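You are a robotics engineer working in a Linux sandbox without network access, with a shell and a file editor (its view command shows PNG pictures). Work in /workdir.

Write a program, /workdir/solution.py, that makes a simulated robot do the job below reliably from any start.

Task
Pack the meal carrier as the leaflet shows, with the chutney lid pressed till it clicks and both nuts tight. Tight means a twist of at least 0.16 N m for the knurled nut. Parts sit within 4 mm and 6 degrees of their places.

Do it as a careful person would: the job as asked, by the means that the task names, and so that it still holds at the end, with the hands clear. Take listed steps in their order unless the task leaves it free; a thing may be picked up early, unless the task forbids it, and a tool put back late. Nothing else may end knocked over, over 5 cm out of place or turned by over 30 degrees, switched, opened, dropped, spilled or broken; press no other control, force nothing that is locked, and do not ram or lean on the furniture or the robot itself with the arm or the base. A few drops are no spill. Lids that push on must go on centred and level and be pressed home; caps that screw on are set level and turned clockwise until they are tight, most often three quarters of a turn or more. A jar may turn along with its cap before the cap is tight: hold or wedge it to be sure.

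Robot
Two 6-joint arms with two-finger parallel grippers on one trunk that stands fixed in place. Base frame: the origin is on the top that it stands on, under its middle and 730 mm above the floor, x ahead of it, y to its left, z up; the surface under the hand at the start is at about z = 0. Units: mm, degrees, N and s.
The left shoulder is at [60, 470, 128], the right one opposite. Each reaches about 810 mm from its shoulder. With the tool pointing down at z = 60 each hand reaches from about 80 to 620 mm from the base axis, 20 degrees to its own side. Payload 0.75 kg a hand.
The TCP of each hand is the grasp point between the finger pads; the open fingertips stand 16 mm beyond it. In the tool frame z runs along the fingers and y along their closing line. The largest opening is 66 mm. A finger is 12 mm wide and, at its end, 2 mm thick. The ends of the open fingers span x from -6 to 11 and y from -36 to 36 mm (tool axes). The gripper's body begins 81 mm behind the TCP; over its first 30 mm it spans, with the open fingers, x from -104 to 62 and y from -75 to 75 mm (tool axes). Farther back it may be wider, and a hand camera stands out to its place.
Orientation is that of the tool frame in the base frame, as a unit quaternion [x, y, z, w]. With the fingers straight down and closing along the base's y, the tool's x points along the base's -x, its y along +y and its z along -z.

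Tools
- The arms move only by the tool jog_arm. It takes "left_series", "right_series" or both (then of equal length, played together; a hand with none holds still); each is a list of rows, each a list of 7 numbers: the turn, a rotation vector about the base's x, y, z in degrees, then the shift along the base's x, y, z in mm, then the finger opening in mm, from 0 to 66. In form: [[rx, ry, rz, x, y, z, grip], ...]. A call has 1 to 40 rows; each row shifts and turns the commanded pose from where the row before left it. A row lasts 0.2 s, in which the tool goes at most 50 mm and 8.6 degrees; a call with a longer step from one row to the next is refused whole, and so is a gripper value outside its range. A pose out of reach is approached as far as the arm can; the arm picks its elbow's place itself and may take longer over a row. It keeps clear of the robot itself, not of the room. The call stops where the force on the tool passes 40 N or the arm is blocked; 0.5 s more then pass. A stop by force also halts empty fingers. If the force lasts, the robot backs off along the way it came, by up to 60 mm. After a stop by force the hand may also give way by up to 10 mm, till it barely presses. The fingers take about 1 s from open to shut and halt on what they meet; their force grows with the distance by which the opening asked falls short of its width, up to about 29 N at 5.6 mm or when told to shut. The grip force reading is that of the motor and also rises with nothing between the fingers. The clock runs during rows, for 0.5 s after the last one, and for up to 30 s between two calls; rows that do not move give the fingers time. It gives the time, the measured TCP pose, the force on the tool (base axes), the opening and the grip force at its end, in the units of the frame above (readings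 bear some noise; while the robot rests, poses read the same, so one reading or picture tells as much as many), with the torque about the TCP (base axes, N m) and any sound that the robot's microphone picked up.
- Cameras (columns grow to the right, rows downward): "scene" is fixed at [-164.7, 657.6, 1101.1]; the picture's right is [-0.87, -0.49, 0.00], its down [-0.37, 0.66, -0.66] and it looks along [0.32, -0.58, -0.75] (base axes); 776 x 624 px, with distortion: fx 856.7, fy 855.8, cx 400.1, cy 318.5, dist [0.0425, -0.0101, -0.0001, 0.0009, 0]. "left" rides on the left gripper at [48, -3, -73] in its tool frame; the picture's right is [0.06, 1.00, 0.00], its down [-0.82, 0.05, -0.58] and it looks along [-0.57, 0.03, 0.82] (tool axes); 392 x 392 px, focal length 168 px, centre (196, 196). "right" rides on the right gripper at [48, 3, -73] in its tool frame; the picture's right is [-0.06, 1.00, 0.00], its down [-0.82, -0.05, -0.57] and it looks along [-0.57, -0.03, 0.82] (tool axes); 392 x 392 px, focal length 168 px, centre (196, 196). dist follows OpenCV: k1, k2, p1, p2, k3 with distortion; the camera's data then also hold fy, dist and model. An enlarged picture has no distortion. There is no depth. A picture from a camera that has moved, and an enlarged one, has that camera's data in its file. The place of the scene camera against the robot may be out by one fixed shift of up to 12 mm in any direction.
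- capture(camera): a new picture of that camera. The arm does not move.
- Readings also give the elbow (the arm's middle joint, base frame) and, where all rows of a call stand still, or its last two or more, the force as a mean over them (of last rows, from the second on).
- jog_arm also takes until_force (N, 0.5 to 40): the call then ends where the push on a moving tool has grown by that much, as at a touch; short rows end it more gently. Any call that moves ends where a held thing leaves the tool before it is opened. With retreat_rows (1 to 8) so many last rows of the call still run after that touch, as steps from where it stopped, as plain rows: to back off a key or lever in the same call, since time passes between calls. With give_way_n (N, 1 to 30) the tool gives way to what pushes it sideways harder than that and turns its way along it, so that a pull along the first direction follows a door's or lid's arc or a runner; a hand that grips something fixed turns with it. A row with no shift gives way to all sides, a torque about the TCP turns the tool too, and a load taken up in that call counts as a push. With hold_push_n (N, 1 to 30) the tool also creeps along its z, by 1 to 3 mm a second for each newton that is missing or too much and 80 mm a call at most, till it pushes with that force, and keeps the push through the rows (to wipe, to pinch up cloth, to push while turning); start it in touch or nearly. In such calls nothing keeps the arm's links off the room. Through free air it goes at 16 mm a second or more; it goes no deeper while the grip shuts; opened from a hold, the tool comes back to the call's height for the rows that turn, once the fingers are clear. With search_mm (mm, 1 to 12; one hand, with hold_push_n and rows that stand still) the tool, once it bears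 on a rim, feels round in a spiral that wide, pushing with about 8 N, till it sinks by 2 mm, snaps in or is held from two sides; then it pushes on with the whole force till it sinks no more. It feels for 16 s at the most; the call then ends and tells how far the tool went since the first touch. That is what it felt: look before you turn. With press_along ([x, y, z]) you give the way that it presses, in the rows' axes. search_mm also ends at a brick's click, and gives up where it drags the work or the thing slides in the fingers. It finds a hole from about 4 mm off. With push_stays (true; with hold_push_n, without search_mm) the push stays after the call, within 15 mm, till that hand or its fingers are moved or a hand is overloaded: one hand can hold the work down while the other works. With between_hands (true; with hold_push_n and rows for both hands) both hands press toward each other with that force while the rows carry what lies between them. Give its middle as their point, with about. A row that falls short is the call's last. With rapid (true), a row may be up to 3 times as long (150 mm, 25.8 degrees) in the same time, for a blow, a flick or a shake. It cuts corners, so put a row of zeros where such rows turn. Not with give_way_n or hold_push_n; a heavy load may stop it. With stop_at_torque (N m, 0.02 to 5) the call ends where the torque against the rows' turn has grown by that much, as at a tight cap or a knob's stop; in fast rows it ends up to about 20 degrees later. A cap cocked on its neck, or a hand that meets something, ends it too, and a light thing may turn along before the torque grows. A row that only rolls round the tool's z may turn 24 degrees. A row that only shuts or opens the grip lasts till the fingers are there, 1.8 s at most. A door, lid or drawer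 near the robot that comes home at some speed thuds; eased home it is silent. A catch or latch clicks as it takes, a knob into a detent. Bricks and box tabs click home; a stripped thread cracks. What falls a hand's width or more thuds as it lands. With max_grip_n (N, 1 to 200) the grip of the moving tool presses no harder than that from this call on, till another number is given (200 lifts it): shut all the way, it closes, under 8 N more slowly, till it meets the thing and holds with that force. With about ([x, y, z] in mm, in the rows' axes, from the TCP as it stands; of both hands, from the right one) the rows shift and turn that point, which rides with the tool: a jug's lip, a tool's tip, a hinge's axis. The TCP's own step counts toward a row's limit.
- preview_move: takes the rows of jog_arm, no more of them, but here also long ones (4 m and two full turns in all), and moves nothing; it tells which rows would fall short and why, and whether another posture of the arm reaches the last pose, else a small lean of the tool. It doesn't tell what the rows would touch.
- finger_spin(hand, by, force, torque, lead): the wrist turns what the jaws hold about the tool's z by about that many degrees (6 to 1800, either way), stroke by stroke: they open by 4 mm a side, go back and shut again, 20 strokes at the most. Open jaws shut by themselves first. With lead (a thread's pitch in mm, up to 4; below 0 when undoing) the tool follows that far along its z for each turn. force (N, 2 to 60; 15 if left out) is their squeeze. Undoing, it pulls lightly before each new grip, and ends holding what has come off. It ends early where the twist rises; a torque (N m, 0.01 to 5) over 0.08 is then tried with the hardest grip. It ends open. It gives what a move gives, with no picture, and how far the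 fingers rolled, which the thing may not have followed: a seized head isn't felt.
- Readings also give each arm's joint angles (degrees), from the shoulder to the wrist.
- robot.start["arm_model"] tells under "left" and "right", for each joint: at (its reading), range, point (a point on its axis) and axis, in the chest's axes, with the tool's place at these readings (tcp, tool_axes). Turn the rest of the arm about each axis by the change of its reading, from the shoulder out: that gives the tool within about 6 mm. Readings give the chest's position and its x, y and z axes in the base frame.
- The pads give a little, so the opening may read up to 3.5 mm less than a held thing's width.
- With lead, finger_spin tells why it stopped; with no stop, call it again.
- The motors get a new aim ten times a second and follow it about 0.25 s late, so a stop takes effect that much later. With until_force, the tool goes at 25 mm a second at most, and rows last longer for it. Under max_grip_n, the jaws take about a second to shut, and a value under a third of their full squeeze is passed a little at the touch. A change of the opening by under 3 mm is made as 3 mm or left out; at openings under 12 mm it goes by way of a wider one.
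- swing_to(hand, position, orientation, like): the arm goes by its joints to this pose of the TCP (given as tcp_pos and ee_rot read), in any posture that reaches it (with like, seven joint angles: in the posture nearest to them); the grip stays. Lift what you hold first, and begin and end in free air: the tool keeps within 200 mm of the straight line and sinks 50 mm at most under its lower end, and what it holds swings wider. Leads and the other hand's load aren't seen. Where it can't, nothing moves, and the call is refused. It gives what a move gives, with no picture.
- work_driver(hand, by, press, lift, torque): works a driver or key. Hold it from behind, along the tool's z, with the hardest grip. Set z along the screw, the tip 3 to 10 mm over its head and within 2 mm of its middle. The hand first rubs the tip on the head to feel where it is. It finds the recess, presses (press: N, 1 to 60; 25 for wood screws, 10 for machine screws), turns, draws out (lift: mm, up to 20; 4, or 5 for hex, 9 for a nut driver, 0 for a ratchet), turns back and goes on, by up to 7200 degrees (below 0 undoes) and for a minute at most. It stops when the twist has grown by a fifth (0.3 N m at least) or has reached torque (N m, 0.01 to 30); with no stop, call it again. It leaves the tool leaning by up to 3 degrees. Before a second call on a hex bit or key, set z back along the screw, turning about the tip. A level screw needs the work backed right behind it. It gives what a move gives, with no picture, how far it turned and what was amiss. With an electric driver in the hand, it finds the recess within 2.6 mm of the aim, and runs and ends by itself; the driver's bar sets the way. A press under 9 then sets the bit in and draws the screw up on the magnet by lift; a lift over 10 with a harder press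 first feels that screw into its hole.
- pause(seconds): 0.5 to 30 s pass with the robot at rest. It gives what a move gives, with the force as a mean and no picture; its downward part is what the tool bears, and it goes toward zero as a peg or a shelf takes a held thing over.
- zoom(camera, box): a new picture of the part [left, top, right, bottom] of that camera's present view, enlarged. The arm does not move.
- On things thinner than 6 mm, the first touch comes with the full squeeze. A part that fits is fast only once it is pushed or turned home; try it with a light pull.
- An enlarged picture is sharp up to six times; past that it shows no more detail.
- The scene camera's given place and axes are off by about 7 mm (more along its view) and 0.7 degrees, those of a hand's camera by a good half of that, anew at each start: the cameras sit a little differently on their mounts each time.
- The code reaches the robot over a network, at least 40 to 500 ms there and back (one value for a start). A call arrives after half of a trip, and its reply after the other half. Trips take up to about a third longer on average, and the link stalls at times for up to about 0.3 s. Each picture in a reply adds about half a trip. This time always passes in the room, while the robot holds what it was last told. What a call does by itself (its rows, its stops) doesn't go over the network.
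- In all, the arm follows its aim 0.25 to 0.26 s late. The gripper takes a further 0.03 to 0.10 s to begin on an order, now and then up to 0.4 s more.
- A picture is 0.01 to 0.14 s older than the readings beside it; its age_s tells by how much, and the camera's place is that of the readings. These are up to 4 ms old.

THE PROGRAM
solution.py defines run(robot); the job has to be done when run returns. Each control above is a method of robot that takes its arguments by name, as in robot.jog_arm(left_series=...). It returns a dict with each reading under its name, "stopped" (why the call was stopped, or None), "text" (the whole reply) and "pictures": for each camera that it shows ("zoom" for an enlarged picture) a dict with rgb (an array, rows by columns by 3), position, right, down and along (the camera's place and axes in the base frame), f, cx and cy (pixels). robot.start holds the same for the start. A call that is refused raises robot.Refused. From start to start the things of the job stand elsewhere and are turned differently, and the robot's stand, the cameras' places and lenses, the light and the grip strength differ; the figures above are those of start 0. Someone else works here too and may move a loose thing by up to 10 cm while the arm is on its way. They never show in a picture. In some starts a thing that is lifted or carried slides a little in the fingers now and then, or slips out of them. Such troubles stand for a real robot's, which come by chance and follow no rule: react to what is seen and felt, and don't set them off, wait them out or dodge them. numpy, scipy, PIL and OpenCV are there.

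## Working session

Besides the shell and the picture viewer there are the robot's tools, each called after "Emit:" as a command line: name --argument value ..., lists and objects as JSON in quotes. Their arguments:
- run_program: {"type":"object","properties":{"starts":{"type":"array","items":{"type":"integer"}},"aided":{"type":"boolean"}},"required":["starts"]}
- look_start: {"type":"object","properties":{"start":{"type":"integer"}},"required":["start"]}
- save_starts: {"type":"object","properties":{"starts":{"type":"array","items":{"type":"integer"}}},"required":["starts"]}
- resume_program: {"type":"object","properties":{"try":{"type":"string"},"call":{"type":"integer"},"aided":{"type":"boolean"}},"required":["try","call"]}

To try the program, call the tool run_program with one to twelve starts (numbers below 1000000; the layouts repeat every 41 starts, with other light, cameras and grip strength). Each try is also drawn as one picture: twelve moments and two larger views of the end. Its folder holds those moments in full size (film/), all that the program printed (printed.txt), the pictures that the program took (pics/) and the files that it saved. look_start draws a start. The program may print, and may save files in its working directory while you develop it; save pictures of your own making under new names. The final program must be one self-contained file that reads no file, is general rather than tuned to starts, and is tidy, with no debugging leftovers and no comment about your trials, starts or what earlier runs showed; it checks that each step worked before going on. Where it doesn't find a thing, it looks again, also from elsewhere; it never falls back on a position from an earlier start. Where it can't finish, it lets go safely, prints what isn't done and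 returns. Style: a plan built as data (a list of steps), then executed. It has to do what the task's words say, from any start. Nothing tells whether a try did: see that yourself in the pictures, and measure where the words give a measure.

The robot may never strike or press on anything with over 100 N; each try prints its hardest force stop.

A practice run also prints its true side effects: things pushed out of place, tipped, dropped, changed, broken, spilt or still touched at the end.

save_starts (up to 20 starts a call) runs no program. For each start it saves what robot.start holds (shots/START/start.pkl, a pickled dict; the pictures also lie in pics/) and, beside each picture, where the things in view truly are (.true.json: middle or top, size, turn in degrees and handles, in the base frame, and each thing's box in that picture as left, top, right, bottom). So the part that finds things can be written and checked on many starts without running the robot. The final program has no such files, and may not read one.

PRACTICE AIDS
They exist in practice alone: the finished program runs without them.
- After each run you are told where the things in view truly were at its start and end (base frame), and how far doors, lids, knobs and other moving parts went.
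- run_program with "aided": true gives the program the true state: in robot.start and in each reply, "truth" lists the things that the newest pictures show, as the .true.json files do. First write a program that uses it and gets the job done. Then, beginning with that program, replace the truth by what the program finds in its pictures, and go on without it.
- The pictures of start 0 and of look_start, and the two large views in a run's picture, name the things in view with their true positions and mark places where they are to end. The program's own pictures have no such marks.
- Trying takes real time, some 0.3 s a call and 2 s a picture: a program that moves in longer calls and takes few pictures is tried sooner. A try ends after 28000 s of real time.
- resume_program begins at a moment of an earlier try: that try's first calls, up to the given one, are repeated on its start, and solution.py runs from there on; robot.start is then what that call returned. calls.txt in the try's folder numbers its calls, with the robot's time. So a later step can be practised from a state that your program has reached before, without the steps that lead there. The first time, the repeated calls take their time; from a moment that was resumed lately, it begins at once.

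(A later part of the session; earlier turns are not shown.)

```bash
cd /workdir && cat src/50_plan.py src/60_job.py
```

```text
# ---------------------------------------------------------------- the plan

class Handling(NamedTuple):
    """How a kind of part is held."""
    grips: list  # tool poses in the part's frame
    turns: tuple  # turns about its z that leave it looking the same
    gap: float  # the opening on the way in
    width: float  # the opening that holds it
    force: float


class Step(NamedTuple):
    action: str
    side: str
    part: str = ""
    seat: tuple = (0, 0, 0)  # the part's place in the carrier's frame
    turns: tuple = (0, 180)  # the ways round it may go in
    entry: float = 0.0  # its height when it meets the rods, ring, pot or tube
    play: float = 1.0  # how well it has to be lined up by then
    aim: float = -3.0  # how far over its seat the hand aims when it sets the part down
    carry: float = ROD_TOP + 14  # its height on the way


def pinch(point, yaw=0.0, lean=0.0):
    """The tool pose that has the ends of the finger pads at point."""
    return hand(point, yaw, lean) @ shift(x=-3, z=-12)


def leaning(grips):
    """The same pinches, with the hand leaning out of the way of something tall."""
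    return [pinch(apply(grip, (3, 0, 12)), yaw_of(grip) + half, lean)
            for grip in grips for half in HALF for lean in (-38, 0, 42)]


HALF, ROUND = (0, 180), tuple(range(0, 360, 30))
BY_THE_WALL = Handling([pinch((0, 50.7, 34), yaw) for yaw in HALF], HALF, 22, 3, 200)
HANDLING = {
    "frame": Handling([pinch((*TUBE, 26), yaw) for yaw in HALF], (0,), 45, 18, 200),
    "rice tin": BY_THE_WALL,
    "lentil tin": BY_THE_WALL,
    "date tin": BY_THE_WALL,
    "chutney pot": Handling([pinch((0, 0, 19.5), 0, 20)], ROUND, 56, 35.8, 15),
    "chutney lid": Handling([pinch((0, 0, 11.5), 0, 20)], ROUND, 56, 35, 15),
    "carrier lid": Handling([pinch((0, 0, 9.5), 90)], HALF, 64, 42.5, 200),
    "handle": Handling([pinch((0, 0, 35))], HALF, 40, 12, 200),
    "nut": Handling([hand((0, 0, 20))], ROUND, 42, 27.2, 20),
    "spoon": Handling([pinch((0, 0, 113), yaw) for yaw in HALF], (0,), 30, 5.3, 200),
    "lying handle": Handling([shift(z=7) @ turn(X, 12) @ pinch((0, 0, -1), yaw) for yaw in HALF], (0,), 26, 12.5, 200),
    "lying spoon": Handling([pinch((0, y, 4), yaw) for y in (0, 40) for yaw in (-90, 90)], (0,), 22, 6.5, 200),
    "nut on edge": Handling([pinch((0, 0, 12), 90, 30)], (0,), 46, 27.2, 20),
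    "upturned nut": Handling([pinch((0, 0, 8), 90, 44)], ROUND, 46, 27.2, 20),
    "chutney lid on edge": Handling([pinch((0, 0, 16), 90, 30)], (0,), 54, 35, 15),
    "upturned chutney lid": Handling([pinch((0, 0, 7.5), 90, 44)], ROUND, 54, 35, 15),
}
SLANTED = pinch((0, 0, 6), -90, -38)  # the grip that lets the hand stand a lying spoon up

PLAN = [
    Step("survey", "left"),
    Step("survey", "right"),
    Step("set out", "right", "frame", carry=25),
    Step("put on", "left", "rice tin", (0, 0, PLATE), entry=ROD_TOP - EAR),
    Step("put on", "right", "lentil tin", (0, 0, PLATE + TIN_HEIGHT), entry=ROD_TOP - EAR),
    Step("put on", "left", "date tin", (0, 0, PLATE + 2 * TIN_HEIGHT), entry=ROD_TOP - EAR),
    Step("put on", "left", "chutney pot", (0, 0, 93), (90,), entry=103.5),
    Step("put on", "left", "chutney lid", (0, 0, 115), (90,), entry=119, aim=-5),
    Step("press", "right", "chutney lid", (0, 0, 115)),
    Step("put on", "right", "carrier lid", (0, 0, 131), entry=ROD_TOP),
    Step("put on", "right", "handle", (0, 0, 147), entry=ROD_TOP),
    Step("put on", "right", "first nut", (*RODS[0], 159), entry=ROD_TOP, play=0.7),
    Step("screw down", "right", "first nut", (*RODS[0], 152)),
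    Step("put on", "right", "second nut", (*RODS[1], 159), entry=ROD_TOP, play=0.7),
    Step("screw down", "right", "second nut", (*RODS[1], 152)),
    Step("put on", "left", "spoon", (*TUBE, PLATE), (0,), entry=TUBE_TOP, play=1.8, aim=6, carry=60),
]

ON_TRAYS = {
    "left": ["rice tin", "date tin", "chutney pot", "chutney lid", "spoon"],
    "right": ["lentil tin", "carrier lid", "handle", "first nut", "second nut", "frame"],
}
SURVEY = {
    "left": [hand((300, 235, 270)), hand((210, 265, 200), -20, 25), hand((330, 175, 220), 80),
             hand((340, 275, 220), -95, 15)],
    "right": [hand((300, -305, 270)), hand((210, -335, 200), 20, 25), hand((330, -245, 220), -80),
              hand((340, -345, 220), 95, 15)],
}
THREADED = (*EARED, "handle")
LANDMARKS = (*EARED, *DISCS)  # kinds that one picture shows surely
ATTEMPTS = 6
DEPTHS = (9, 24, 62, 100, 138)  # stops on the way in; the first two flank the step at the lower end of the threads
TOUCHING = 0.7  # the crowding at which a grip is ruled out
IN_SIGHT = 115.0  # from this height on, the stack does not hide a part from the other hand's camera
TIGHT = 0.25  # N m as read: the 0.16 that are asked for, the wrist's friction and a margin
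CLEAR = 230.0  # from this height on, the fingers clear everything on the table


# ---------------------------------------------------------------- the job

def outline(parts):
    return np.vstack([part.outline() for part in parts])


def raised(T, height):
    """The pose lifted to at least this height."""
    return shift(z=max(0, height - T[2, 3])) @ T


def gripper_points(gap):
    """Points on the lower faces of the gripper, in the tool's frame."""
    fingers = [(x, side * (gap / 2 + y), z) for side in (1, -1)
               for z, front, back, thick in ((16, -2, 9, 2), (0, -7, 12, 8), (-15, -13, 15, 14), (-30, -18, 18, 20))
               for x in (front, back) for y in (0, thick)]
    rail = [(x, y, -62) for x in (-20, 20) for y in range(-75, 76, 15)]
    camera = [(x, y, -59) for x in (34, 62) for y in (-15, 15)]
    return np.array(fingers + rail + camera + [(x, y, -81) for x in range(-104, 63, 15) for y in (-35, 0, 35)])


def crowding(tool, gap, obstacles):
    """From 0, where the gripper has room round it and on its way down, to 1, where it would touch an obstacle."""
    gaps = apply(tool, gripper_points(gap))[:, None] - obstacles
    gaps[..., 2] = np.maximum(gaps[..., 2], 0)
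    return max(0, 1 - norm(gaps, axis=2).min(initial=15) / 15)


def levelled(carrier):
    """The carrier's pose without its apparent tilt, true at the height of its lid."""
    return upright(apply(carrier, 130 * Z) - 130 * Z, yaw_of(carrier))


def guides(part):
    """The points of a part that have to meet their places: its two holes, or else its foot."""
    return np.array([(*rod, EAR * ("tin" in part.kind)) for rod in RODS] if part.kind in THREADED else [(0, 0, 0)])


def offset(part, seat):
    """How far the part's guides lie to the side of their places."""
    return norm((apply(part.pose, guides(part)) - apply(seat, guides(part)))[:, :2], axis=1).max()


def seated(part, step):
    """Whether the part, in the carrier's frame, sits in its place."""
    askance = abs(wrap(yaw_of(part.pose), 180)) if part.kind in THREADED else 0
    return norm(part.pose[:3, 3] - step.seat) < 3.8 and max(tilt_of(part.pose), askance) < 5.5


class Packer:
    def __init__(self, robot):
        self.robot = robot
        self.arms = {side: Arm(robot, side) for side in ("left", "right")}
        self.loose = {"left": {}, "right": {}}  # parts by name, in the base frame as each arm sees it
        self.packed = {}  # parts by name, in the carrier's frame
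        self.bench = {}  # a spot on each tray that is free once its two largest parts are packed
        self.rims = {}  # points on the rim of each tray
        self.stand = None  # the spoon's stand on the left tray

    def other(self, arm):
        return self.arms["left" if arm.side == "right" else "right"]

    # -- seeing

    def neighbours(self, arm, part):
        """The other parts, in the base frame as this arm sees it."""
        return [each for each in self.loose[arm.side].values() if each is not part] + \
               [each.at(arm.carrier @ each.pose) for name, each in self.packed.items() if name != part.name]

    def locate(self, arm, part):
        """Corrects a loose part's pose from a close look; tells whether it is there."""
        before, group, fallen = part.pose, with_stand(part), part.kind in FALLS
        view, others = arm.look(part.outline()), self.neighbours(arm, part)
        freedoms = [Freedom(group, part.pose[:3, 3], (0.3, 0.3, 4), (4, 4, 0 if fallen else 1.5))]
        if part.kind == "spoon":
            freedoms.append(Freedom([part], apply(part.pose, 15 * Z), (1, 1, 0)))
        if fitted([view], group, freedoms, others).quality() < SEEN - 0.1 * fallen:
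            part.pose = before
            return False
        find_ears([view], part, others)
        if tilt_of(part.pose) < 1 and part.kind != "spoon":
            part.pose = upright(part.pose[:3, 3], yaw_of(part.pose))
        return True

    def inspect(self, arm, part, place, kinds):
        """Looks closely, from two sides, whether the part is near this place and which way up it lies."""
        views, others = [], self.neighbours(arm, part)
        for aside in (0, 100):
            spot = shift(y=aside * arm.sign) @ raised(place, CLEAR)
            self.travel(arm, arm.eased(hand(spot[:3, 3], arm.bearings(spot)[0])))
            views.append(arm.look(around(place, 50, 50)))
        guesses = [Part(part.name, kind=kind) for kind in kinds]
        scores = [evidence(views, guess, place, others) for guess in guesses]
        if max(scores) < CONVINCING:
            return False
        best = guesses[np.argmax(scores)]
        part.become(best.kind)
        part.pose = raised(best.pose, TRAY_FLOOR / 2) if best.kind in FALLS else best.pose
        find_ears(views[:1], part, others)
        return True

    def seek(self, arm, part):
        """Looks for a part that is not where it was, upright or fallen, from there and from elsewhere."""
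        arm.opening, views, others = OPEN, [], self.neighbours(arm, part)
        kinds = [part.upright_kind] + [kind for kind, fall in FALLS.items() if fall.kind == part.upright_kind]
        for post in [arm.eased(raised(arm.pose, CLEAR)), *SURVEY[arm.side]]:
            self.travel(arm, post)
            views.append(arm.look())
            for guess in [Part(part.name, kind=kind) for kind in kinds]:
                least = FAINT if guess.kind in THREADED else LIKELY
                if detect(views[-2:], guess, others, arm.sign, least) and self.inspect(arm, part, guess.pose, kinds):
                    return
        raise Trouble(f"the {part.name} was not found")

    def seek_carrier(self, arm):
        """Looks for the carrier round its last place, with an arm that is at its post."""
        stack, old = merged(self.packed.values()), levelled(arm.carrier)
        if search([arm.look()], stack, around(old, 120), [], yaw_of(old) + np.arange(-36, 37, 12)):
            for each in self.arms.values():
                each.carrier = stack.pose @ inv(old) @ each.carrier
            self.travel(arm, self.post(arm))

    def watch(self, arm, part):
        """Measures with both hands' cameras where the carrier stands; gives the part as it lies in its frame."""
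        stack, both = [each for name, each in self.packed.items() if name != part.name], (self.other(arm), arm)
        seen = part.at(inv(arm.carrier) @ (arm.pose @ arm.hold if arm.held else part.pose))
        views = [each.look(apply(each.carrier, outline([*stack, seen])), 12) for each in both]
        for each, view in zip(both, views):
            view.pose = inv(levelled(each.carrier)) @ view.pose
        tool, pads = views[1].pose @ inv(arm.mount), None
        Fingers(arm.width, tool).mask(views[0])
        if arm.held:
            seen.pose, pads = tool @ arm.hold, apply(tool, 12 * Z)
        hidden = arm.held and part.kind == "spoon" and seen.pose[2, 3] < IN_SIGHT - 25
        fit = measure(*views, stack, seen, pads, 0.6 if hidden else 2)
        if fit.quality(view=views[0]) < 0.4:
            self.seek_carrier(both[0])
            raise Trouble("the carrier is not where it was")
        for each, view in zip(both, views):
            each.carrier = each.pose @ each.mount @ inv(view.pose)
        if fit.quality(seen) < 0.4:
            raise Lost(f"the {part.name} is not where it was expected")
        part.pose = arm.carrier @ seen.pose
        if arm.held:
            arm.hold = inv(arm.pose) @ part.pose
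        return seen

    # -- moving about

    def post(self, arm):
        """Where an idle hand watches the carrier from."""
        x, y = (225, -40) if arm.carrier is None else arm.carrier[:2, 3]
        return arm.eased(hand((x, y + 160 * arm.sign, 270), -90 * arm.sign, 40))

    def travel(self, arm, goal):
        """Takes the empty hand to goal, over the top of everything."""
        if norm(difference(goal, arm.pose)[3:5]) < 25:
            return arm.go(goal)
        arm.go(*[arm.eased(raised(end, CLEAR)) for end in (arm.pose, goal) if end[2, 3] < CLEAR - 10], goal)

    def withdraw(self, arm, rise=25):
        """Draws the hand off the carrier and takes it to its post."""
        if arm.pose[2, 3] < CLEAR:
            arm.back_off(rise)
        arm.opening = OPEN
        self.travel(arm, self.post(arm))

    def obstacles(self, arm, part):
        """Points on all that the gripper has to keep clear of when it takes the part."""
        return outline(self.neighbours(arm, part) + [self.stand] * (part.kind != "spoon" and arm.side == "left"))

    def choose_grip(self, arm, part, seats, grips):
        """The grip with the most room, for the joints and round the gripper, both here and at one of the seats."""
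        way, obstacles, options = HANDLING[part.kind], self.obstacles(arm, part), []
        for grip in grips:
            at_seat = min(arm.effort(seat @ grip) for seat in seats)
            for place in [part.pose @ each for each in turned(way.turns)]:
                crowded = crowding(place @ grip, way.gap, obstacles)
                if crowded < TOUCHING:
                    effort = max(arm.effort(place @ grip), arm.effort(backed(place @ grip, 60)))
                    by_rim = crowding(place @ grip, way.gap, self.rims[arm.side])
                    options.append((effort + crowded + by_rim + at_seat, place, grip))
        if not options:
            raise Cramped(f"there is no room to take the {part.name}")
        _, part.pose, grip = min(options, key=lambda option: option[0])
        return grip

    # -- handling

    def holds(self, arm, part):
        return abs(arm.width - HANDLING[part.kind].width) < (1.6 if "tin" in part.kind else 2.5)

    def approach(self, arm, part, grip):
        """Brings the open fingers round the part, looking on the way; tells whether it stayed in its place."""
        def goal(rise):
            return shift(z=hover) @ backed(part.pose @ grip, rise)

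        hover = 9 * (part.kind in FALLS)  # the fingertips go down to the tray for these, and must not drag it
        arm.opening = OPEN
        self.travel(arm, arm.eased(raised(backed(part.pose @ grip, 60), 200 if part.kind == "frame" else 150)))
        if not self.locate(arm, part):
            return False
< truncated lines 298-326 >
..., :2] - self.bench[arm.side][:2], axis=1).min() < 50:
            raise Trouble(f"there is no room to set the {part.name} down")
        ends = [upright(self.bench[arm.side], yaw) @ tipped for yaw in ROUND]
        if part.kind == "lying spoon":
            ends = sorted(ends, key=lambda end: max(arm.strain(backed(end @ SLANTED, mm)) for mm in (0, 60)))[:5]
        if arm.held or self.pick(arm, part, ends, grips):
            goals = [end @ inv(arm.hold) for end in ends]
            goal = min(goals, key=lambda each: arm.effort(each) + crowding(each, OPEN, obstacles))
            arm.go(raised(arm.pose, 130), raised(goal, 130), shift(z=15) @ goal, pace=15)
            arm.reach(shift(z=1) @ goal, 5, 3)
            self.release(arm)
            arm.grip(min(arm.opening + 25, OPEN))
            arm.back_off(50)

    def stand_up(self, arm, spoon, seats):
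        """Takes the spoon that lies on the bench so that the hand can hold it upright; tells whether it is held."""
        fall = FALLS[spoon.kind]
        spoon.pose = upright((*spoon.pose[:2, 3], self.bench[arm.side][2]), yaw_of(spoon.pose))
        if not self.pick(arm, spoon, [seat @ inv(fall.pose) for seat in seats], [SLANTED]):
            return False
        arm.hold = arm.hold @ fall.pose
        spoon.become(fall.kind)
        return True

    def fetch(self, arm, part, seats):
        """Picks the part up for one of the seats; one that has fallen or is hard to get at goes by the bench."""
        for _ in range(6):
            fall = FALLS.get(part.kind)
            try:
                if not fall:
                    if arm.held or self.pick(arm, part, seats):
                        return
                elif arm.held or fall.kind != "spoon" or norm(part.pose[:3, 3] - self.bench[arm.side]) > 25:
                    self.to_bench(arm, part, fall.roll)
                elif self.stand_up(arm, part, seats):
                    return
            except Cramped:
                self.to_bench(arm, part, 0, leaning(HANDLING[part.kind].grips))
            self.seek(arm, part)
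        raise Trouble(f"the {part.name} could not be picked up")

    def release(self, arm):
        """Opens the fingers just clear of the held part."""
        part, arm.held = arm.held, None
        arm.grip(HANDLING[part.kind].width + 9)

    def centre(self, arm, seat, height, within):
        """Brings the held part to this height, with its holes, or its foot, over their places."""
        arm.reach(arm.placing(seat, height), 8, within, apply(arm.hold, guides(arm.held).mean(0)))

    def line_up(self, arm, step, part):
        """Fetches the part and brings it just over its entry; gives the seat that it is to go to."""
        seats, over = [upright(step.seat, degrees) for degrees in step.turns], max(step.carry, IN_SIGHT)
        self.fetch(arm, part, [arm.carrier @ raised(seat, over) for seat in seats])
        seat = min(seats, key=lambda seat: arm.effort(arm.placing(seat, over)))
        height = arm.placing(seat, step.carry)[2, 3]
        arm.go(raised(arm.pose, min(arm.pose[2, 3] + 35, height)), pace=10)
        arm.go(raised(arm.pose, height), arm.placing(seat, over), pace=25)
        self.watch(arm, part)
        arm.go(arm.placing(seat, step.entry + 14), pace=15)
        for attempt in range(6):
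            self.centre(arm, seat, step.entry + 5.5, 0.6 * step.play)
            if offset(self.watch(arm, part), seat) < step.play * (1 + attempt / 8):
                return seat
        raise Trouble(f"the {part.name} could not be lined up")

    def lower(self, arm, seat, height, pace):
        """Slides the held part down to this height; where it catches, eases it back, centres it and tries again."""
        part, start = arm.held, shift(z=3) @ arm.pose
        for _ in range(4):
            arm.sink(arm.placing(seat, height), pace)
            seen = self.watch(arm, part).pose
            if (apply(seen, guides(part)) - guides(part))[:, 2].max() < height + 5 and tilt_of(seen) < 4.5:
                return self.centre(arm, seat, seen[2, 3], 0.8)
            arm.go(start, pace=8)
            for within in (0.8, 0.5):
                self.centre(arm, seat, self.watch(arm, part).pose[2, 3], within)
        raise Trouble(f"the {part.name} caught on something")

    def accept(self, arm, step, part):
        """Takes the open hand away and looks whether the part sits in its place; if so, counts it as packed."""
        self.withdraw(arm)
        seen = self.watch(arm, part)
        if seated(seen, step):
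            self.packed[step.part] = seen
            self.loose[arm.side].pop(step.part, None)
        return seated(seen, step)

    def wind(self, arm, yaw, strokes, pace, torque):
        """Turns a nut in strokes of 120 degrees from this yaw, with a light grip; tells whether it came up snug."""
        for _ in range(strokes):
            arm.opening = 0
            snug = arm.roll_to(yaw - 120, pace, max_grip_n=12, stop_at_torque=torque)
            arm.opening = 36
            arm.roll_to(yaw, max_grip_n=200)
            if snug:
                return True
        return False

    def tighten(self, arm):
        """Turns a snug nut on in small steps with the hardest grip; gives the highest twist that was reached."""
        arm.grip(0)
        width, highest = arm.width, 0.0
        for _ in range(14):
            arm.roll(3)
            torque = arm.torque()
            highest = max(highest, torque)
            if torque > TIGHT or torque < highest - 0.06 or arm.width < width - 0.8:
                break
        arm.grip(36)
        return highest

    # -- the actions of the plan

    def survey(self, arm, step):
        """Finds the parts on the arm's side, and calibrates the arm on them."""
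        def calibrate():
            found = [*parts.values()]
            freedoms = [Freedom([view], view.eye, 3, 6) for view in views] + [sliding([part], 5, 3) for part in found]
            Fit(views, found, freedoms).refine()
            arm.calibrate(views, found)

        shots, views, parts = [], [], self.loose[arm.side]
        for post in SURVEY[arm.side]:
            arm.go(post)
            shots.append((arm.picture(), arm.angles))
        arm.mount = arm.seen_mount = find_mount([picture for picture, _ in shots], arm.seen_mount, arm.width)
        for picture, angles in shots:
            views.append(arm.view(picture, angles))
            if parts:
                fitted(views[-1:], [*parts.values()], [Freedom(views[-1:], arm.pose[:3, 3], 2.5, 5)])
            for part in [Part(name) for name in ON_TRAYS[arm.side] if name not in parts]:
                if part.kind in LANDMARKS and detect(views[-1:], part, [*parts.values()], arm.sign):
                    parts[part.name] = part
            if parts:
                calibrate()
        for name in ON_TRAYS[arm.side]:
            part = parts.get(name, Part(name))
            if not detect(views, part, self.neighbours(arm, part), arm.sign):
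                self.seek(arm, part)
            parts[name] = part
        calibrate()
        self.bench[arm.side] = np.mean([parts[name].pose[:3, 3] for name in ON_TRAYS[arm.side][:2]], axis=0)
        self.rims[arm.side] = find_rim(views, [part for part in parts.values() if part.kind != "frame"])
        if "spoon" in parts:
            self.stand = Part("spoon stand", parts["spoon"].pose)

    def set_out(self, arm, step):
        """Stands the frame between the trays, where both hands reach all of it."""
        frame, other = self.loose[arm.side][step.part], self.other(arm)
        self.travel(other, SURVEY[other.side][0])
        low = 105 + max(part.pose[1, 3] for part in self.loose["right"].values() if part is not frame)
        high = min(part.pose[1, 3] for part in self.loose["left"].values()) - 138
        place = upright((225, np.clip(-40, low, high) if low < high else (low + high) / 2, 0), 180)
        self.fetch(arm, frame, [place])
        ends = [upright((*end[:2, 3], step.carry), yaw_of(end)) for end in (arm.pose @ arm.hold, place)]
        arm.go(*[blend(*ends, share) @ inv(arm.hold) for share in (0, 0.5, 1)], pace=20)
        arm.go(ends[1] @ inv(arm.hold), pace=10)
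        arm.touch_down((place @ inv(arm.hold))[2, 3])
        frame.pose = upright((*(arm.pose @ arm.hold)[:2, 3], 0), yaw_of(arm.pose @ arm.hold))
        self.release(arm)
        self.withdraw(arm, 70)
        self.travel(other, self.post(other))
        for each in (arm, other):
            seen = frame.at(frame.pose)
            freedom = Freedom([seen], frame.pose[:3, 3], (0, 0, 2), (7, 7, 2))
            quality = fitted([each.look(seen.outline(), 30)], [seen], [freedom]).quality()
            if quality < LIKELY or abs(wrap(yaw_of(seen.pose) - yaw_of(place))) > 12:
                raise Trouble("the frame does not stand where it was put")
            each.carrier = seen.pose
        self.packed[step.part] = frame.at(np.eye(4))
        del self.loose[arm.side][step.part]

    def put_on(self, arm, step):
        """Threads a part onto the rods, or sets it into its ring, pot or tube."""
        part = self.loose[arm.side][step.part]
        seat = self.line_up(arm, step, part)
        floor = step.seat[2] + max(step.aim, 0)
        for height in sorted({max(step.entry - depth, floor + 4) for depth in DEPTHS}, reverse=True):
            self.lower(arm, seat, height, 5 if height > step.entry - 30 else 8)
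        arm.sink(arm.placing(seat, step.seat[2] + step.aim), 4)
        seen = self.watch(arm, part)
        if seen.pose[2, 3] > floor + 4:
            raise Trouble(f"the {part.name} did not go down to its place")
        self.release(arm)
        part.pose = shift(z=step.seat[2] - seen.pose[2, 3]) @ part.pose
        if not self.accept(arm, step, part):
            raise Trouble(f"the {part.name} does not sit in its place")

    def press(self, arm, step):
        """Presses the lid home with the shut fingertips, harder each time till it has clicked."""
        lid = Part(step.part, arm.carrier @ self.packed[step.part].pose)

        def goal(rise):
            return hand(lid.pose[:3, 3] + (CAP_TOP + 16 + rise) * Z, yaw_of(arm.carrier)) @ shift(x=-3.5)

        arm.opening = 0
        self.travel(arm, goal(20))
        if not seated(self.watch(arm, lid), step):
            raise Trouble(f"the {step.part} does not sit on its pot")
        arm.reach(goal(3), 8, 1, (0, 0, 16))
        for force in (15, 22, 30):
            arm.jog([np.zeros(6)] * 10, hold_push_n=force)
            clicked = any("snap" in each.heard for each in self.arms.values())
            if clicked:
                break
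        if not (self.accept(arm, step, lid) and (clicked or self.packed[step.part].pose[2, 3] < step.seat[2] + 0.8)):
            raise Trouble(f"the {step.part} did not click home")

    def screw_down(self, arm, step):
        """Runs a nut down its thread, slowly at the end, and tightens it against the measured twist."""
        nut = Part(step.part, arm.carrier @ self.packed[step.part].pose)

        def goal(yaw, rise=0):
            return hand(nut.pose[:3, 3] + (19.5 + rise) * Z, yaw)

        yaw = min((yaw_of(arm.carrier) + 60 + half for half in HALF),
                  key=lambda start: max(arm.effort(goal(start)), arm.effort(goal(start - 120))))
        arm.renew_command()
        arm.opening = 40
        self.travel(arm, goal(yaw, 25))
        self.watch(arm, nut)
        arm.reach(goal(yaw, 14), 8, 1.5)
        snug, needed = False, TIGHT
        for _ in range(16):
            gap = self.watch(arm, nut).pose[2, 3] - step.seat[2]
            snug = snug and gap < 1.8
            arm.reach(goal(yaw) @ shift(x=-2.5 * snug), 5, 0.8, (0, 0, 10))
            if snug:
                torque, needed = self.tighten(arm), max(needed - 0.015, 0.2)
                if torque > needed and self.accept(arm, step, nut):
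                    return
                snug = torque > 0.12
            elif gap > 1.6:
                snug = self.wind(arm, yaw, int(min((gap - 1.2) / 0.39, 6)), 23, 0.15)
            else:
                snug = self.wind(arm, yaw, 4, 6, 0.08)
        raise Trouble(f"the {step.part} did not get tight")

    # -- carrying out the plan

    def clear_hand(self, arm):
        """Opens fingers that hold nothing loose and lifts them off whatever they are at."""
        if arm.held:
            arm.held.pose = arm.pose @ arm.hold
            self.release(arm)
        elif arm.opening == 0:
            arm.grip(min(arm.width + 9, OPEN))
        if arm.pose[2, 3] < CLEAR:
            arm.back_off(40)

    def put_back(self, arm, step):
        """Takes what the hand holds back to where it was picked up."""
        height = arm.source[2, 3] + step.carry + 15
        arm.go(raised(arm.pose, height), raised(arm.source, height), arm.source, pace=15)

    def recover(self, arm, step):
        """After a mishap, clears the hand and finds the part anew; tells whether the step is done even so."""
        if arm.held and self.holds(arm, arm.held):
            if step.part in ("frame", "spoon") or norm((arm.source - arm.carrier)[:2, 3]) < 100:
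                return False
            self.put_back(arm, step)
        self.clear_hand(arm)
        part = self.loose[arm.side].get(step.part)
        if part is None:
            return False
        last = inv(arm.carrier) @ part.pose if self.packed else None
        if self.packed and norm(last[:2, 3] - step.seat[:2]) < 25:
            for guess in (upright(step.seat, yaw_of(last)), last):
                part.pose = arm.carrier @ guess
                with suppress(Lost):
                    return self.accept(arm, step, part)
        self.seek(arm, part)
        return False

    def perform(self, step):
        """Does one step of the plan, trying again after a mishap; tells whether it is done."""
        arm, action = self.arms[step.side], getattr(self, step.action.replace(" ", "_"))
        for attempt in range(ATTEMPTS):
            try:
                if not (attempt and self.recover(arm, step)):
                    action(arm, step)
                return True
            except (Trouble, self.robot.Refused) as error:
                print(f"{step.action} {step.part}: {error}")
            if arm.knocks > 2:
                break
        return False

    def let_go(self, step):
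        """Puts back what the hand still holds, and takes the hand clear."""
        arm = self.arms[step.side]
        with suppress(Trouble, self.robot.Refused):
            if arm.held and self.holds(arm, arm.held):
                self.put_back(arm, step)
        with suppress(Trouble, self.robot.Refused):
            self.clear_hand(arm)


def run(robot):
    packer = Packer(robot)
    for index, step in enumerate(PLAN):
        if not packer.perform(step):
            packer.let_go(step)
            print("Not done:", "; ".join(f"{each.action} {each.part}" for each in PLAN[index:]))
            return
    print("The meal carrier is packed.")
```

```bash
cd /workdir && sed -n 185,235p src/60_job.py; cat src/40_arm.py
```

```text
        _, part.pose, grip = min(options, key=lambda option: option[0])
        return grip

    # -- handling

    def holds(self, arm, part):
        return abs(arm.width - HANDLING[part.kind].width) < (1.6 if "tin" in part.kind else 2.5)

    def approach(self, arm, part, grip):
        """Brings the open fingers round the part, looking on the way; tells whether it stayed in its place."""
        def goal(rise):
            return shift(z=hover) @ backed(part.pose @ grip, rise)

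        hover = 9 * (part.kind in FALLS)  # the fingertips go down to the tray for these, and must not drag it
        arm.opening = OPEN
        self.travel(arm, arm.eased(raised(backed(part.pose @ grip, 60), 200 if part.kind == "frame" else 150)))
        if not self.locate(arm, part):
            return False
        arm.opening = HANDLING[part.kind].gap
        for rise, pace, within, leeway in ((35, 20, 2, 8), (0, 10, 1.2, 4)):
            before = goal(rise)
            arm.reach(before, pace, within)
            if not self.locate(arm, part) or norm(difference(goal(rise), before)[3:]) > leeway:
                arm.back_off(45 - rise)
                return False
        arm.reach(goal(0), 10, 1.2)
        if hover:
            arm.sink(part.pose @ grip, 4)
        return True

    def pick(self, arm, part, seats, grips=None):
        """Grips the part so that it can go to one of the seats (base frame); tells whether it is held."""
        way = HANDLING[part.kind]
        if self.approach(arm, part, self.choose_grip(arm, part, seats, grips or way.grips)):
            arm.source, arm.hold = arm.pose, inv(arm.pose) @ part.pose
            arm.grip(0, way.force)
            if self.holds(arm, part):
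                arm.held = part
                return True
            arm.grip(way.gap)
            arm.back_off(45)
        return False

    def to_bench(self, arm, part, roll, grips=None):
        """Takes a part to the bench, rolling a fallen one back so that it settles when the fingers open."""
        tipped, obstacles = resting(part, turn(X, -roll)), self.obstacles(arm, part)
        if norm(obstacles[:, :2] - self.bench[arm.side][:2], axis=1).min() < 50:
            raise Trouble(f"there is no room to set the {part.name} down")
        ends = [upright(self.bench[arm.side], yaw) @ tipped for yaw in ROUND]
        if part.kind == "lying spoon":
            ends = sorted(ends, key=lambda end: max(arm.strain(backed(end @ SLANTED, mm)) for mm in (0, 60)))[:5]
# ---------------------------------------------------------------- the arms

DOWN = pose(np.diag([-1.0, 1.0, -1.0]))
OPEN = 66.0
WRIST = [3, 4, 5]


def hand(place, yaw=0.0, lean=0.0):
    """A tool pose: the camera looks toward yaw, and the fingers point that way by lean from straight down."""
    return upright(place, yaw) @ turn(Y, -lean) @ DOWN


def backed(tool, mm):
    """The tool pose moved straight up or, where it leans far over, back along its fingers."""
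    return tool @ shift(z=-mm) if tilt_of(tool) < 153 else shift(z=mm) @ tool


class Trouble(Exception):
    """A step did not work out."""


class Lost(Trouble):
    """A part is not where it was expected."""


class Cramped(Trouble):
    """The gripper has no room to take a part."""


class Arm:
    """One arm, moved in true poses: its joints' reading errors are calibrated and their friction is made up for."""

    JOINTS = [0, 1, 3, 4, 5, 6]
    FRICTION = np.radians([0.2, 0.95, 0.45, 0.13, 0.2, 0.2])

    def __init__(self, robot, side):
        self.robot, self.side, self.sign = robot, side, 1 if side == "left" else -1
        model, chest = robot.start["arm_model"][side], np.array(robot.start["chest position"])
        self.zero = np.radians(model["at"])[self.JOINTS]
        self.pivots, self.axes = np.array(model["point"])[self.JOINTS] + chest, np.array(model["axis"])[self.JOINTS]
        self.axes /= norm(self.axes, axis=1)[:, None]
        self.tool = pose(Rotation.from_matrix(np.transpose(model["tool_axes"])).as_matrix(), model["tcp"] + chest)
        self.offsets, self.slack = np.zeros(6), np.zeros(6)
        self.opening, self.command = OPEN, Rotation.from_matrix(DOWN[:3, :3])
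        self.heard, self.knocks = "", 0
        self.carrier = None  # where the carrier stands, as this arm last saw it
        self.held = self.hold = self.source = None  # the held part, its pose in the tool's frame, where it was taken
        self.take(robot.start)
        picture = robot.start["pictures"][side]
        self.focal, self.pixels = picture["f"], len(picture["rgb"])
        self.mount = self.seen_mount = inv(self.pose) @ camera_pose(picture)

    def forward(self, angles):
        """The tool's pose at these joint angles, and how each joint turns and shifts it."""
        T, axes, pivots = np.eye(4), [], []
        for axis, pivot, angle in zip(self.axes, self.pivots, angles - self.zero):
            axes.append(T[:3, :3] @ axis)
            pivots.append(apply(T, pivot))
            T = T @ twist(np.r_[axis * angle, 0, 0, 0], pivot)
        T = T @ self.tool
        return T, np.r_[np.transpose(axes), np.cross(axes, T[:3, 3] - pivots).T]

    def solve(self, goal, angles):
        """The joint angles near the given ones that bring the tool to goal, or as near as they can."""
        scale = np.r_[300, 300, 300, 1, 1, 1]
        for _ in range(60):
            now, rates = self.forward(angles)
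            rates = rates * scale[:, None]
            step = np.linalg.solve(rates.T @ rates + 25 * np.eye(6), rates.T @ (scale * difference(goal, now)))
            angles = angles + step * min(1, 0.3 / max(abs(step).max(), 1e-9))
            if abs(step).max() < 1e-5:
                break
        return angles

    def bearings(self, goal):
        """The direction from the shoulder to goal, and how far the hand is turned from it (degrees)."""
        arm = goal[:2, 3] - self.pivots[0, :2]
        heading = np.degrees(np.arctan2(arm[1], arm[0]))
        return heading, wrap(yaw_of(goal) + 180 - heading)

    def strain(self, goal):
        """Below 1 where the arm reaches goal, elbow up, with room to spare in every joint."""
        heading, roll = self.bearings(goal)
        angles = self.solve(goal, np.radians([-self.sign * heading, 10, 70, 0, 90, self.sign * roll]))
        miss = norm(difference(goal, self.forward(angles)[0])[3:])
        shoulder, elbow, _, pitch, roll = np.degrees(angles[1:])
        return max(miss, 28 / max(elbow, 1), elbow / 168, shoulder / 64, -shoulder / 95, pitch / 118, abs(roll) / 160)

    def effort(self, goal):
        """A cost by which to choose among goals."""
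        strain = self.strain(goal)
        return strain + 10 * max(0, strain - 1) + abs(self.bearings(goal)[1]) / 1000

    def eased(self, goal):
        """The goal, with the tool leaning away from the shoulder as far as it takes to reach it."""
        axis = turn(Z, self.bearings(goal)[0])[:3, 1]
        options = [twist(np.r_[-np.radians(lean) * axis, 0, 0, 0], goal[:3, 3]) @ goal for lean in range(0, 61, 10)]
        return min(options, key=lambda option: max(self.strain(option), 0.95))

    def take(self, reply):
        self.reply, self.width = reply, reply[self.side + "_gripper_width"]
        self.heard += "".join(line for line in reply["text"].splitlines() if line.startswith("heard"))
        read = pose(Rotation.from_quat(reply[self.side + "_ee_rot"]).as_matrix(), reply[self.side + "_tcp_pos"])
        self.angles = self.solve(read, np.radians(reply[self.side + "_joint angles"])[self.JOINTS])
        return reply

    @property
    def pose(self):
        return self.forward(self.angles + self.offsets)[0]

    def jog(self, rows, **options):
        """Plays the rows and keeps track of the commanded orientation; tells why it stopped early, if it did."""
        series = [[*map(float, row), float(self.opening)] for row in rows]
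        self.take(self.robot.jog_arm(**{self.side + "_series": series}, **options))
        for row in series:
            self.command = Rotation.from_rotvec(row[:3], degrees=True) * self.command
        if self.reply["stopped"]:
            self.command = Rotation.from_quat(self.reply[self.side + "_ee_rot"])
        if self.reply["stopped"] or "hold_push_n" in options:
            self.slack = np.zeros(6)
        return self.reply["stopped"]

    def renew_command(self):
        """Commands the present pose afresh, so that the commanded orientation is known exactly."""
        place, facing, angles = (self.reply[f"{self.side}_{key}"] for key in ("tcp_pos", "ee_rot", "joint angles"))
        with suppress(self.robot.Refused):
            self.take(self.robot.swing_to(hand=self.side, position=place, orientation=facing, like=angles))
            self.command, self.slack = Rotation.from_quat(facing), np.zeros(6)

    def roll(self, degrees, pace=23.0, **options):
        """Lets the fingers reach their opening, then turns the wrist alone, clockwise as seen from behind."""
        count = int(abs(degrees) / pace) + 1
        row = np.r_[self.command.apply(Z) * degrees / count, 0, 0, 0]
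        return self.jog([np.zeros(6)] + [row] * count, **options)

    def roll_to(self, yaw, pace=23.0, **options):
        return self.roll(wrap(yaw_of(self.pose) + 180 - yaw), pace, **options)

    def path(self, goals, pace):
        """Poses along straight lines through the goals, gently started and stopped, the wrist within its range."""
        now = self.pose
        for goal in goals:
            swing = sum(self.bearings(goal)) - sum(self.bearings(now))
            unswung = goal @ turn(goal[2, :3], -swing)
            step = difference(unswung, now)
            degrees = np.degrees(norm(step[:3])) + abs(swing)
            count = int(1.5 * max(norm(step[3:]) / pace, degrees / min(7.0, pace / 3))) + 1
            for time in np.arange(1, count + 1) / count:
                share = time * time * (3 - 2 * time)
                point = blend(now, unswung, share)
                yield point @ turn(point[2, :3], share * swing)
            now = goal

    def follow(self, waypoints, friction=FRICTION):
        """Plays a path of joint angles. Each joint's command leads by its friction while it moves, then lets up."""
        start, angles, lead, commands = self.angles, self.angles, self.slack, [self.angles + self.slack]
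        for ahead in waypoints:
            angles, lead = ahead, np.clip(lead + 3.5 * (ahead - angles), -friction, friction)
            commands.append(angles + lead)
        rows, poses = [], [self.forward(command)[0] for command in [*commands, commands[-1], angles]]
        for before, after in zip(poses, poses[1:]):
            step = difference(after, before) * np.r_[[180 / np.pi] * 3, 1, 1, 1]
            pieces = int(max(norm(step[:3]) / 8.5, norm(step[3:]) / 49)) + 1
            rows += [step / pieces] * pieces
        for first in range(0, len(rows), 40):
            if self.jog(rows[first:first + 40]):
                self.knocks += "force" in self.reply["stopped"]
                raise Trouble(f"the {self.side} arm was stopped ({self.reply['stopped']})")
        slid = abs(self.angles - start) > 0.3 * self.FRICTION
        self.slack = np.clip(np.where(slid, 0.5, 1) * (angles - self.angles), -self.FRICTION, self.FRICTION)

    def go(self, *goals, pace=35.0):
        """Takes the tool through the goals, at this many mm a row at the most."""
        waypoints = [self.angles]
        for point in self.path(goals, pace):
            waypoints.append(self.solve(point, waypoints[-1] + self.offsets) - self.offsets)
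        self.follow(waypoints[1:])

    def miss(self, goal, spot):
        """How far the tool is turned from goal about the vertical (as mm at the rods), and a spot of it shifted."""
        return np.r_[SPAN * difference(goal, self.pose)[2], apply(goal, spot) - apply(self.pose, spot)]

    def trim(self, goal, spot, joints, friction):
        """A fine move of a few joints alone, which takes away as many terms of the miss; the tool may lean for it."""
        now, rates = self.forward(self.angles + self.offsets)
        rates = np.r_[SPAN * rates[2:3], rates[3:] + np.cross(rates[:3].T, now[:3, :3] @ spot).T][:len(joints), joints]
        miss, step = self.miss(goal, spot)[:len(joints)], np.zeros(6)
        step[joints] = np.linalg.solve(rates.T @ rates + 50 * np.eye(len(joints)), rates.T @ miss)
        self.follow(np.linspace(self.angles, self.angles + step, int(norm(miss) / 2) + 2)[1:], friction)
        return step

    def reach(self, goal, pace, within, spot=(0, 0, 0)):
        """Goes to goal, then trims till a spot of the tool rests that near (mm) to its place."""
        for _ in range(3):
            miss = difference(goal, self.pose)
            if norm(miss[3:]) > 5 or norm(miss[:2]) > np.radians(1.5) or abs(miss[2]) > np.radians(8):
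                self.go(goal, pace=pace)
        friction = 0.8 * self.FRICTION
        for attempt in range(7):
            miss = self.miss(goal, spot)
            level = abs(miss[3]) < 2 or attempt > 2
            if level and norm(miss[:3]) < within:
                break
            step = self.trim(goal, spot, WRIST if level else [1, *WRIST], friction)
            if norm(self.miss(goal, spot) - miss) < 0.3 * norm(miss[:3] if level else miss):
                if level and norm(miss[:3]) > 4:  # too much for friction: something is in the way
                    return self.follow([self.angles - step])
                friction = np.minimum(1.4 * friction, 2.5 * self.FRICTION)

    def sink(self, goal, pace):
        """Goes straight down to the height of goal, keeping what was trimmed."""
        self.go(shift(z=goal[2, 3] - self.pose[2, 3]) @ self.pose, pace=pace)

    def touch_down(self, height):
        """Sets what the hand holds on the table, which is expected when the tool is at this height."""
        for _ in range(2):
            gap = self.pose[2, 3] - height
            if gap > 3:
                self.jog([np.r_[0, 0, 0, -2.5 * Z]] * min(int(gap / 2.5) + 5, 40), until_force=12)

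    def back_off(self, mm):
        self.go(backed(self.pose, mm), pace=10)

    def placing(self, seat, height):
        """The tool pose that has the held part at this height over a seat of the carrier."""
        return self.carrier @ shift(z=height - seat[2, 3]) @ seat @ inv(self.hold)

    def torque(self):
        """The torque on the resting tool about the vertical, as a mean of several readings."""
        readings = [self.reply[self.side + "_ft_torque"][2]]
        for _ in range(2):
            self.jog([np.zeros(6)] * 2)
            readings.append(self.reply[self.side + "_ft_torque"][2])
        return np.mean(readings)

    def grip(self, opening, force=200):
        self.opening = opening
        self.jog([np.zeros(6)] * 2, max_grip_n=force)

    def picture(self, box=None):
        reply = self.robot.zoom(camera=self.side, box=box) if box else self.robot.capture(camera=self.side)
        return reply["pictures"]["zoom" if box else self.side]

    def view(self, picture, angles):
        """The view in a picture that the hand's camera took at these joint angles."""
        tool = self.forward(angles + self.offsets)[0]
        view = View(picture, tool @ self.mount, angles)
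        Fingers(self.width, tool).mask(view)
        return view

    def look(self, points=None, margin=20):
        """A view from the hand's camera; with points, enlarged to the part of the picture that holds them."""
        box = None
        if points is not None:
            local, size = apply(inv(self.pose @ self.mount), points), self.pixels
            pixels = np.clip(local[:, :2] / np.maximum(local[:, 2:], 1) * self.focal + size / 2, 0, size)
            margins = 2 * margin * self.focal / np.median(norm(local, axis=1))
            side = int(np.clip(np.ptp(pixels, axis=0).max() + margins, size / 4, size))
            corner = np.clip((pixels.min(0) + pixels.max(0) - side) / 2, 0, size - side).astype(int).tolist()
            box = [*corner, corner[0] + side, corner[1] + side] if side < 0.85 * size else None
        return self.view(self.picture(box), self.angles)

    def calibrate(self, views, parts):
        """Finds the joints' offsets and the camera's mount from views that were fitted to the parts."""
        spread = np.r_[np.radians([0.5, 0.6, 0.6, 1.5, 1.5, 4, 0.2, 0.2, 0.2]), 0.7, 0.5, 0.7, np.radians(10), 40, 40]
        noise = np.r_[np.radians([0.2] * 3), 1, 1, 1]
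        middle = np.mean([part.pose[:3, 3] for part in parts], axis=0)

        def unpack(state):
            x = state * spread
            mount = twist(x[6:12], self.seen_mount[:3, 3]) @ self.seen_mount
            return x[:6], mount, twist(np.r_[0, 0, x[12:], 0], middle)

        def misses(state):
            offsets, mount, motion = unpack(state)
            each = np.ravel([difference(motion @ view.pose, self.forward(view.angles + offsets)[0] @ mount) / noise
                             for view in views])
            return np.r_[2 * np.arcsinh(each / 2), state]

        self.offsets, self.mount, motion = unpack(least_squares(misses, np.zeros(len(spread)), x_scale=1.0).x)
        for body in [*views, *parts]:
            body.pose = motion @ body.pose
```

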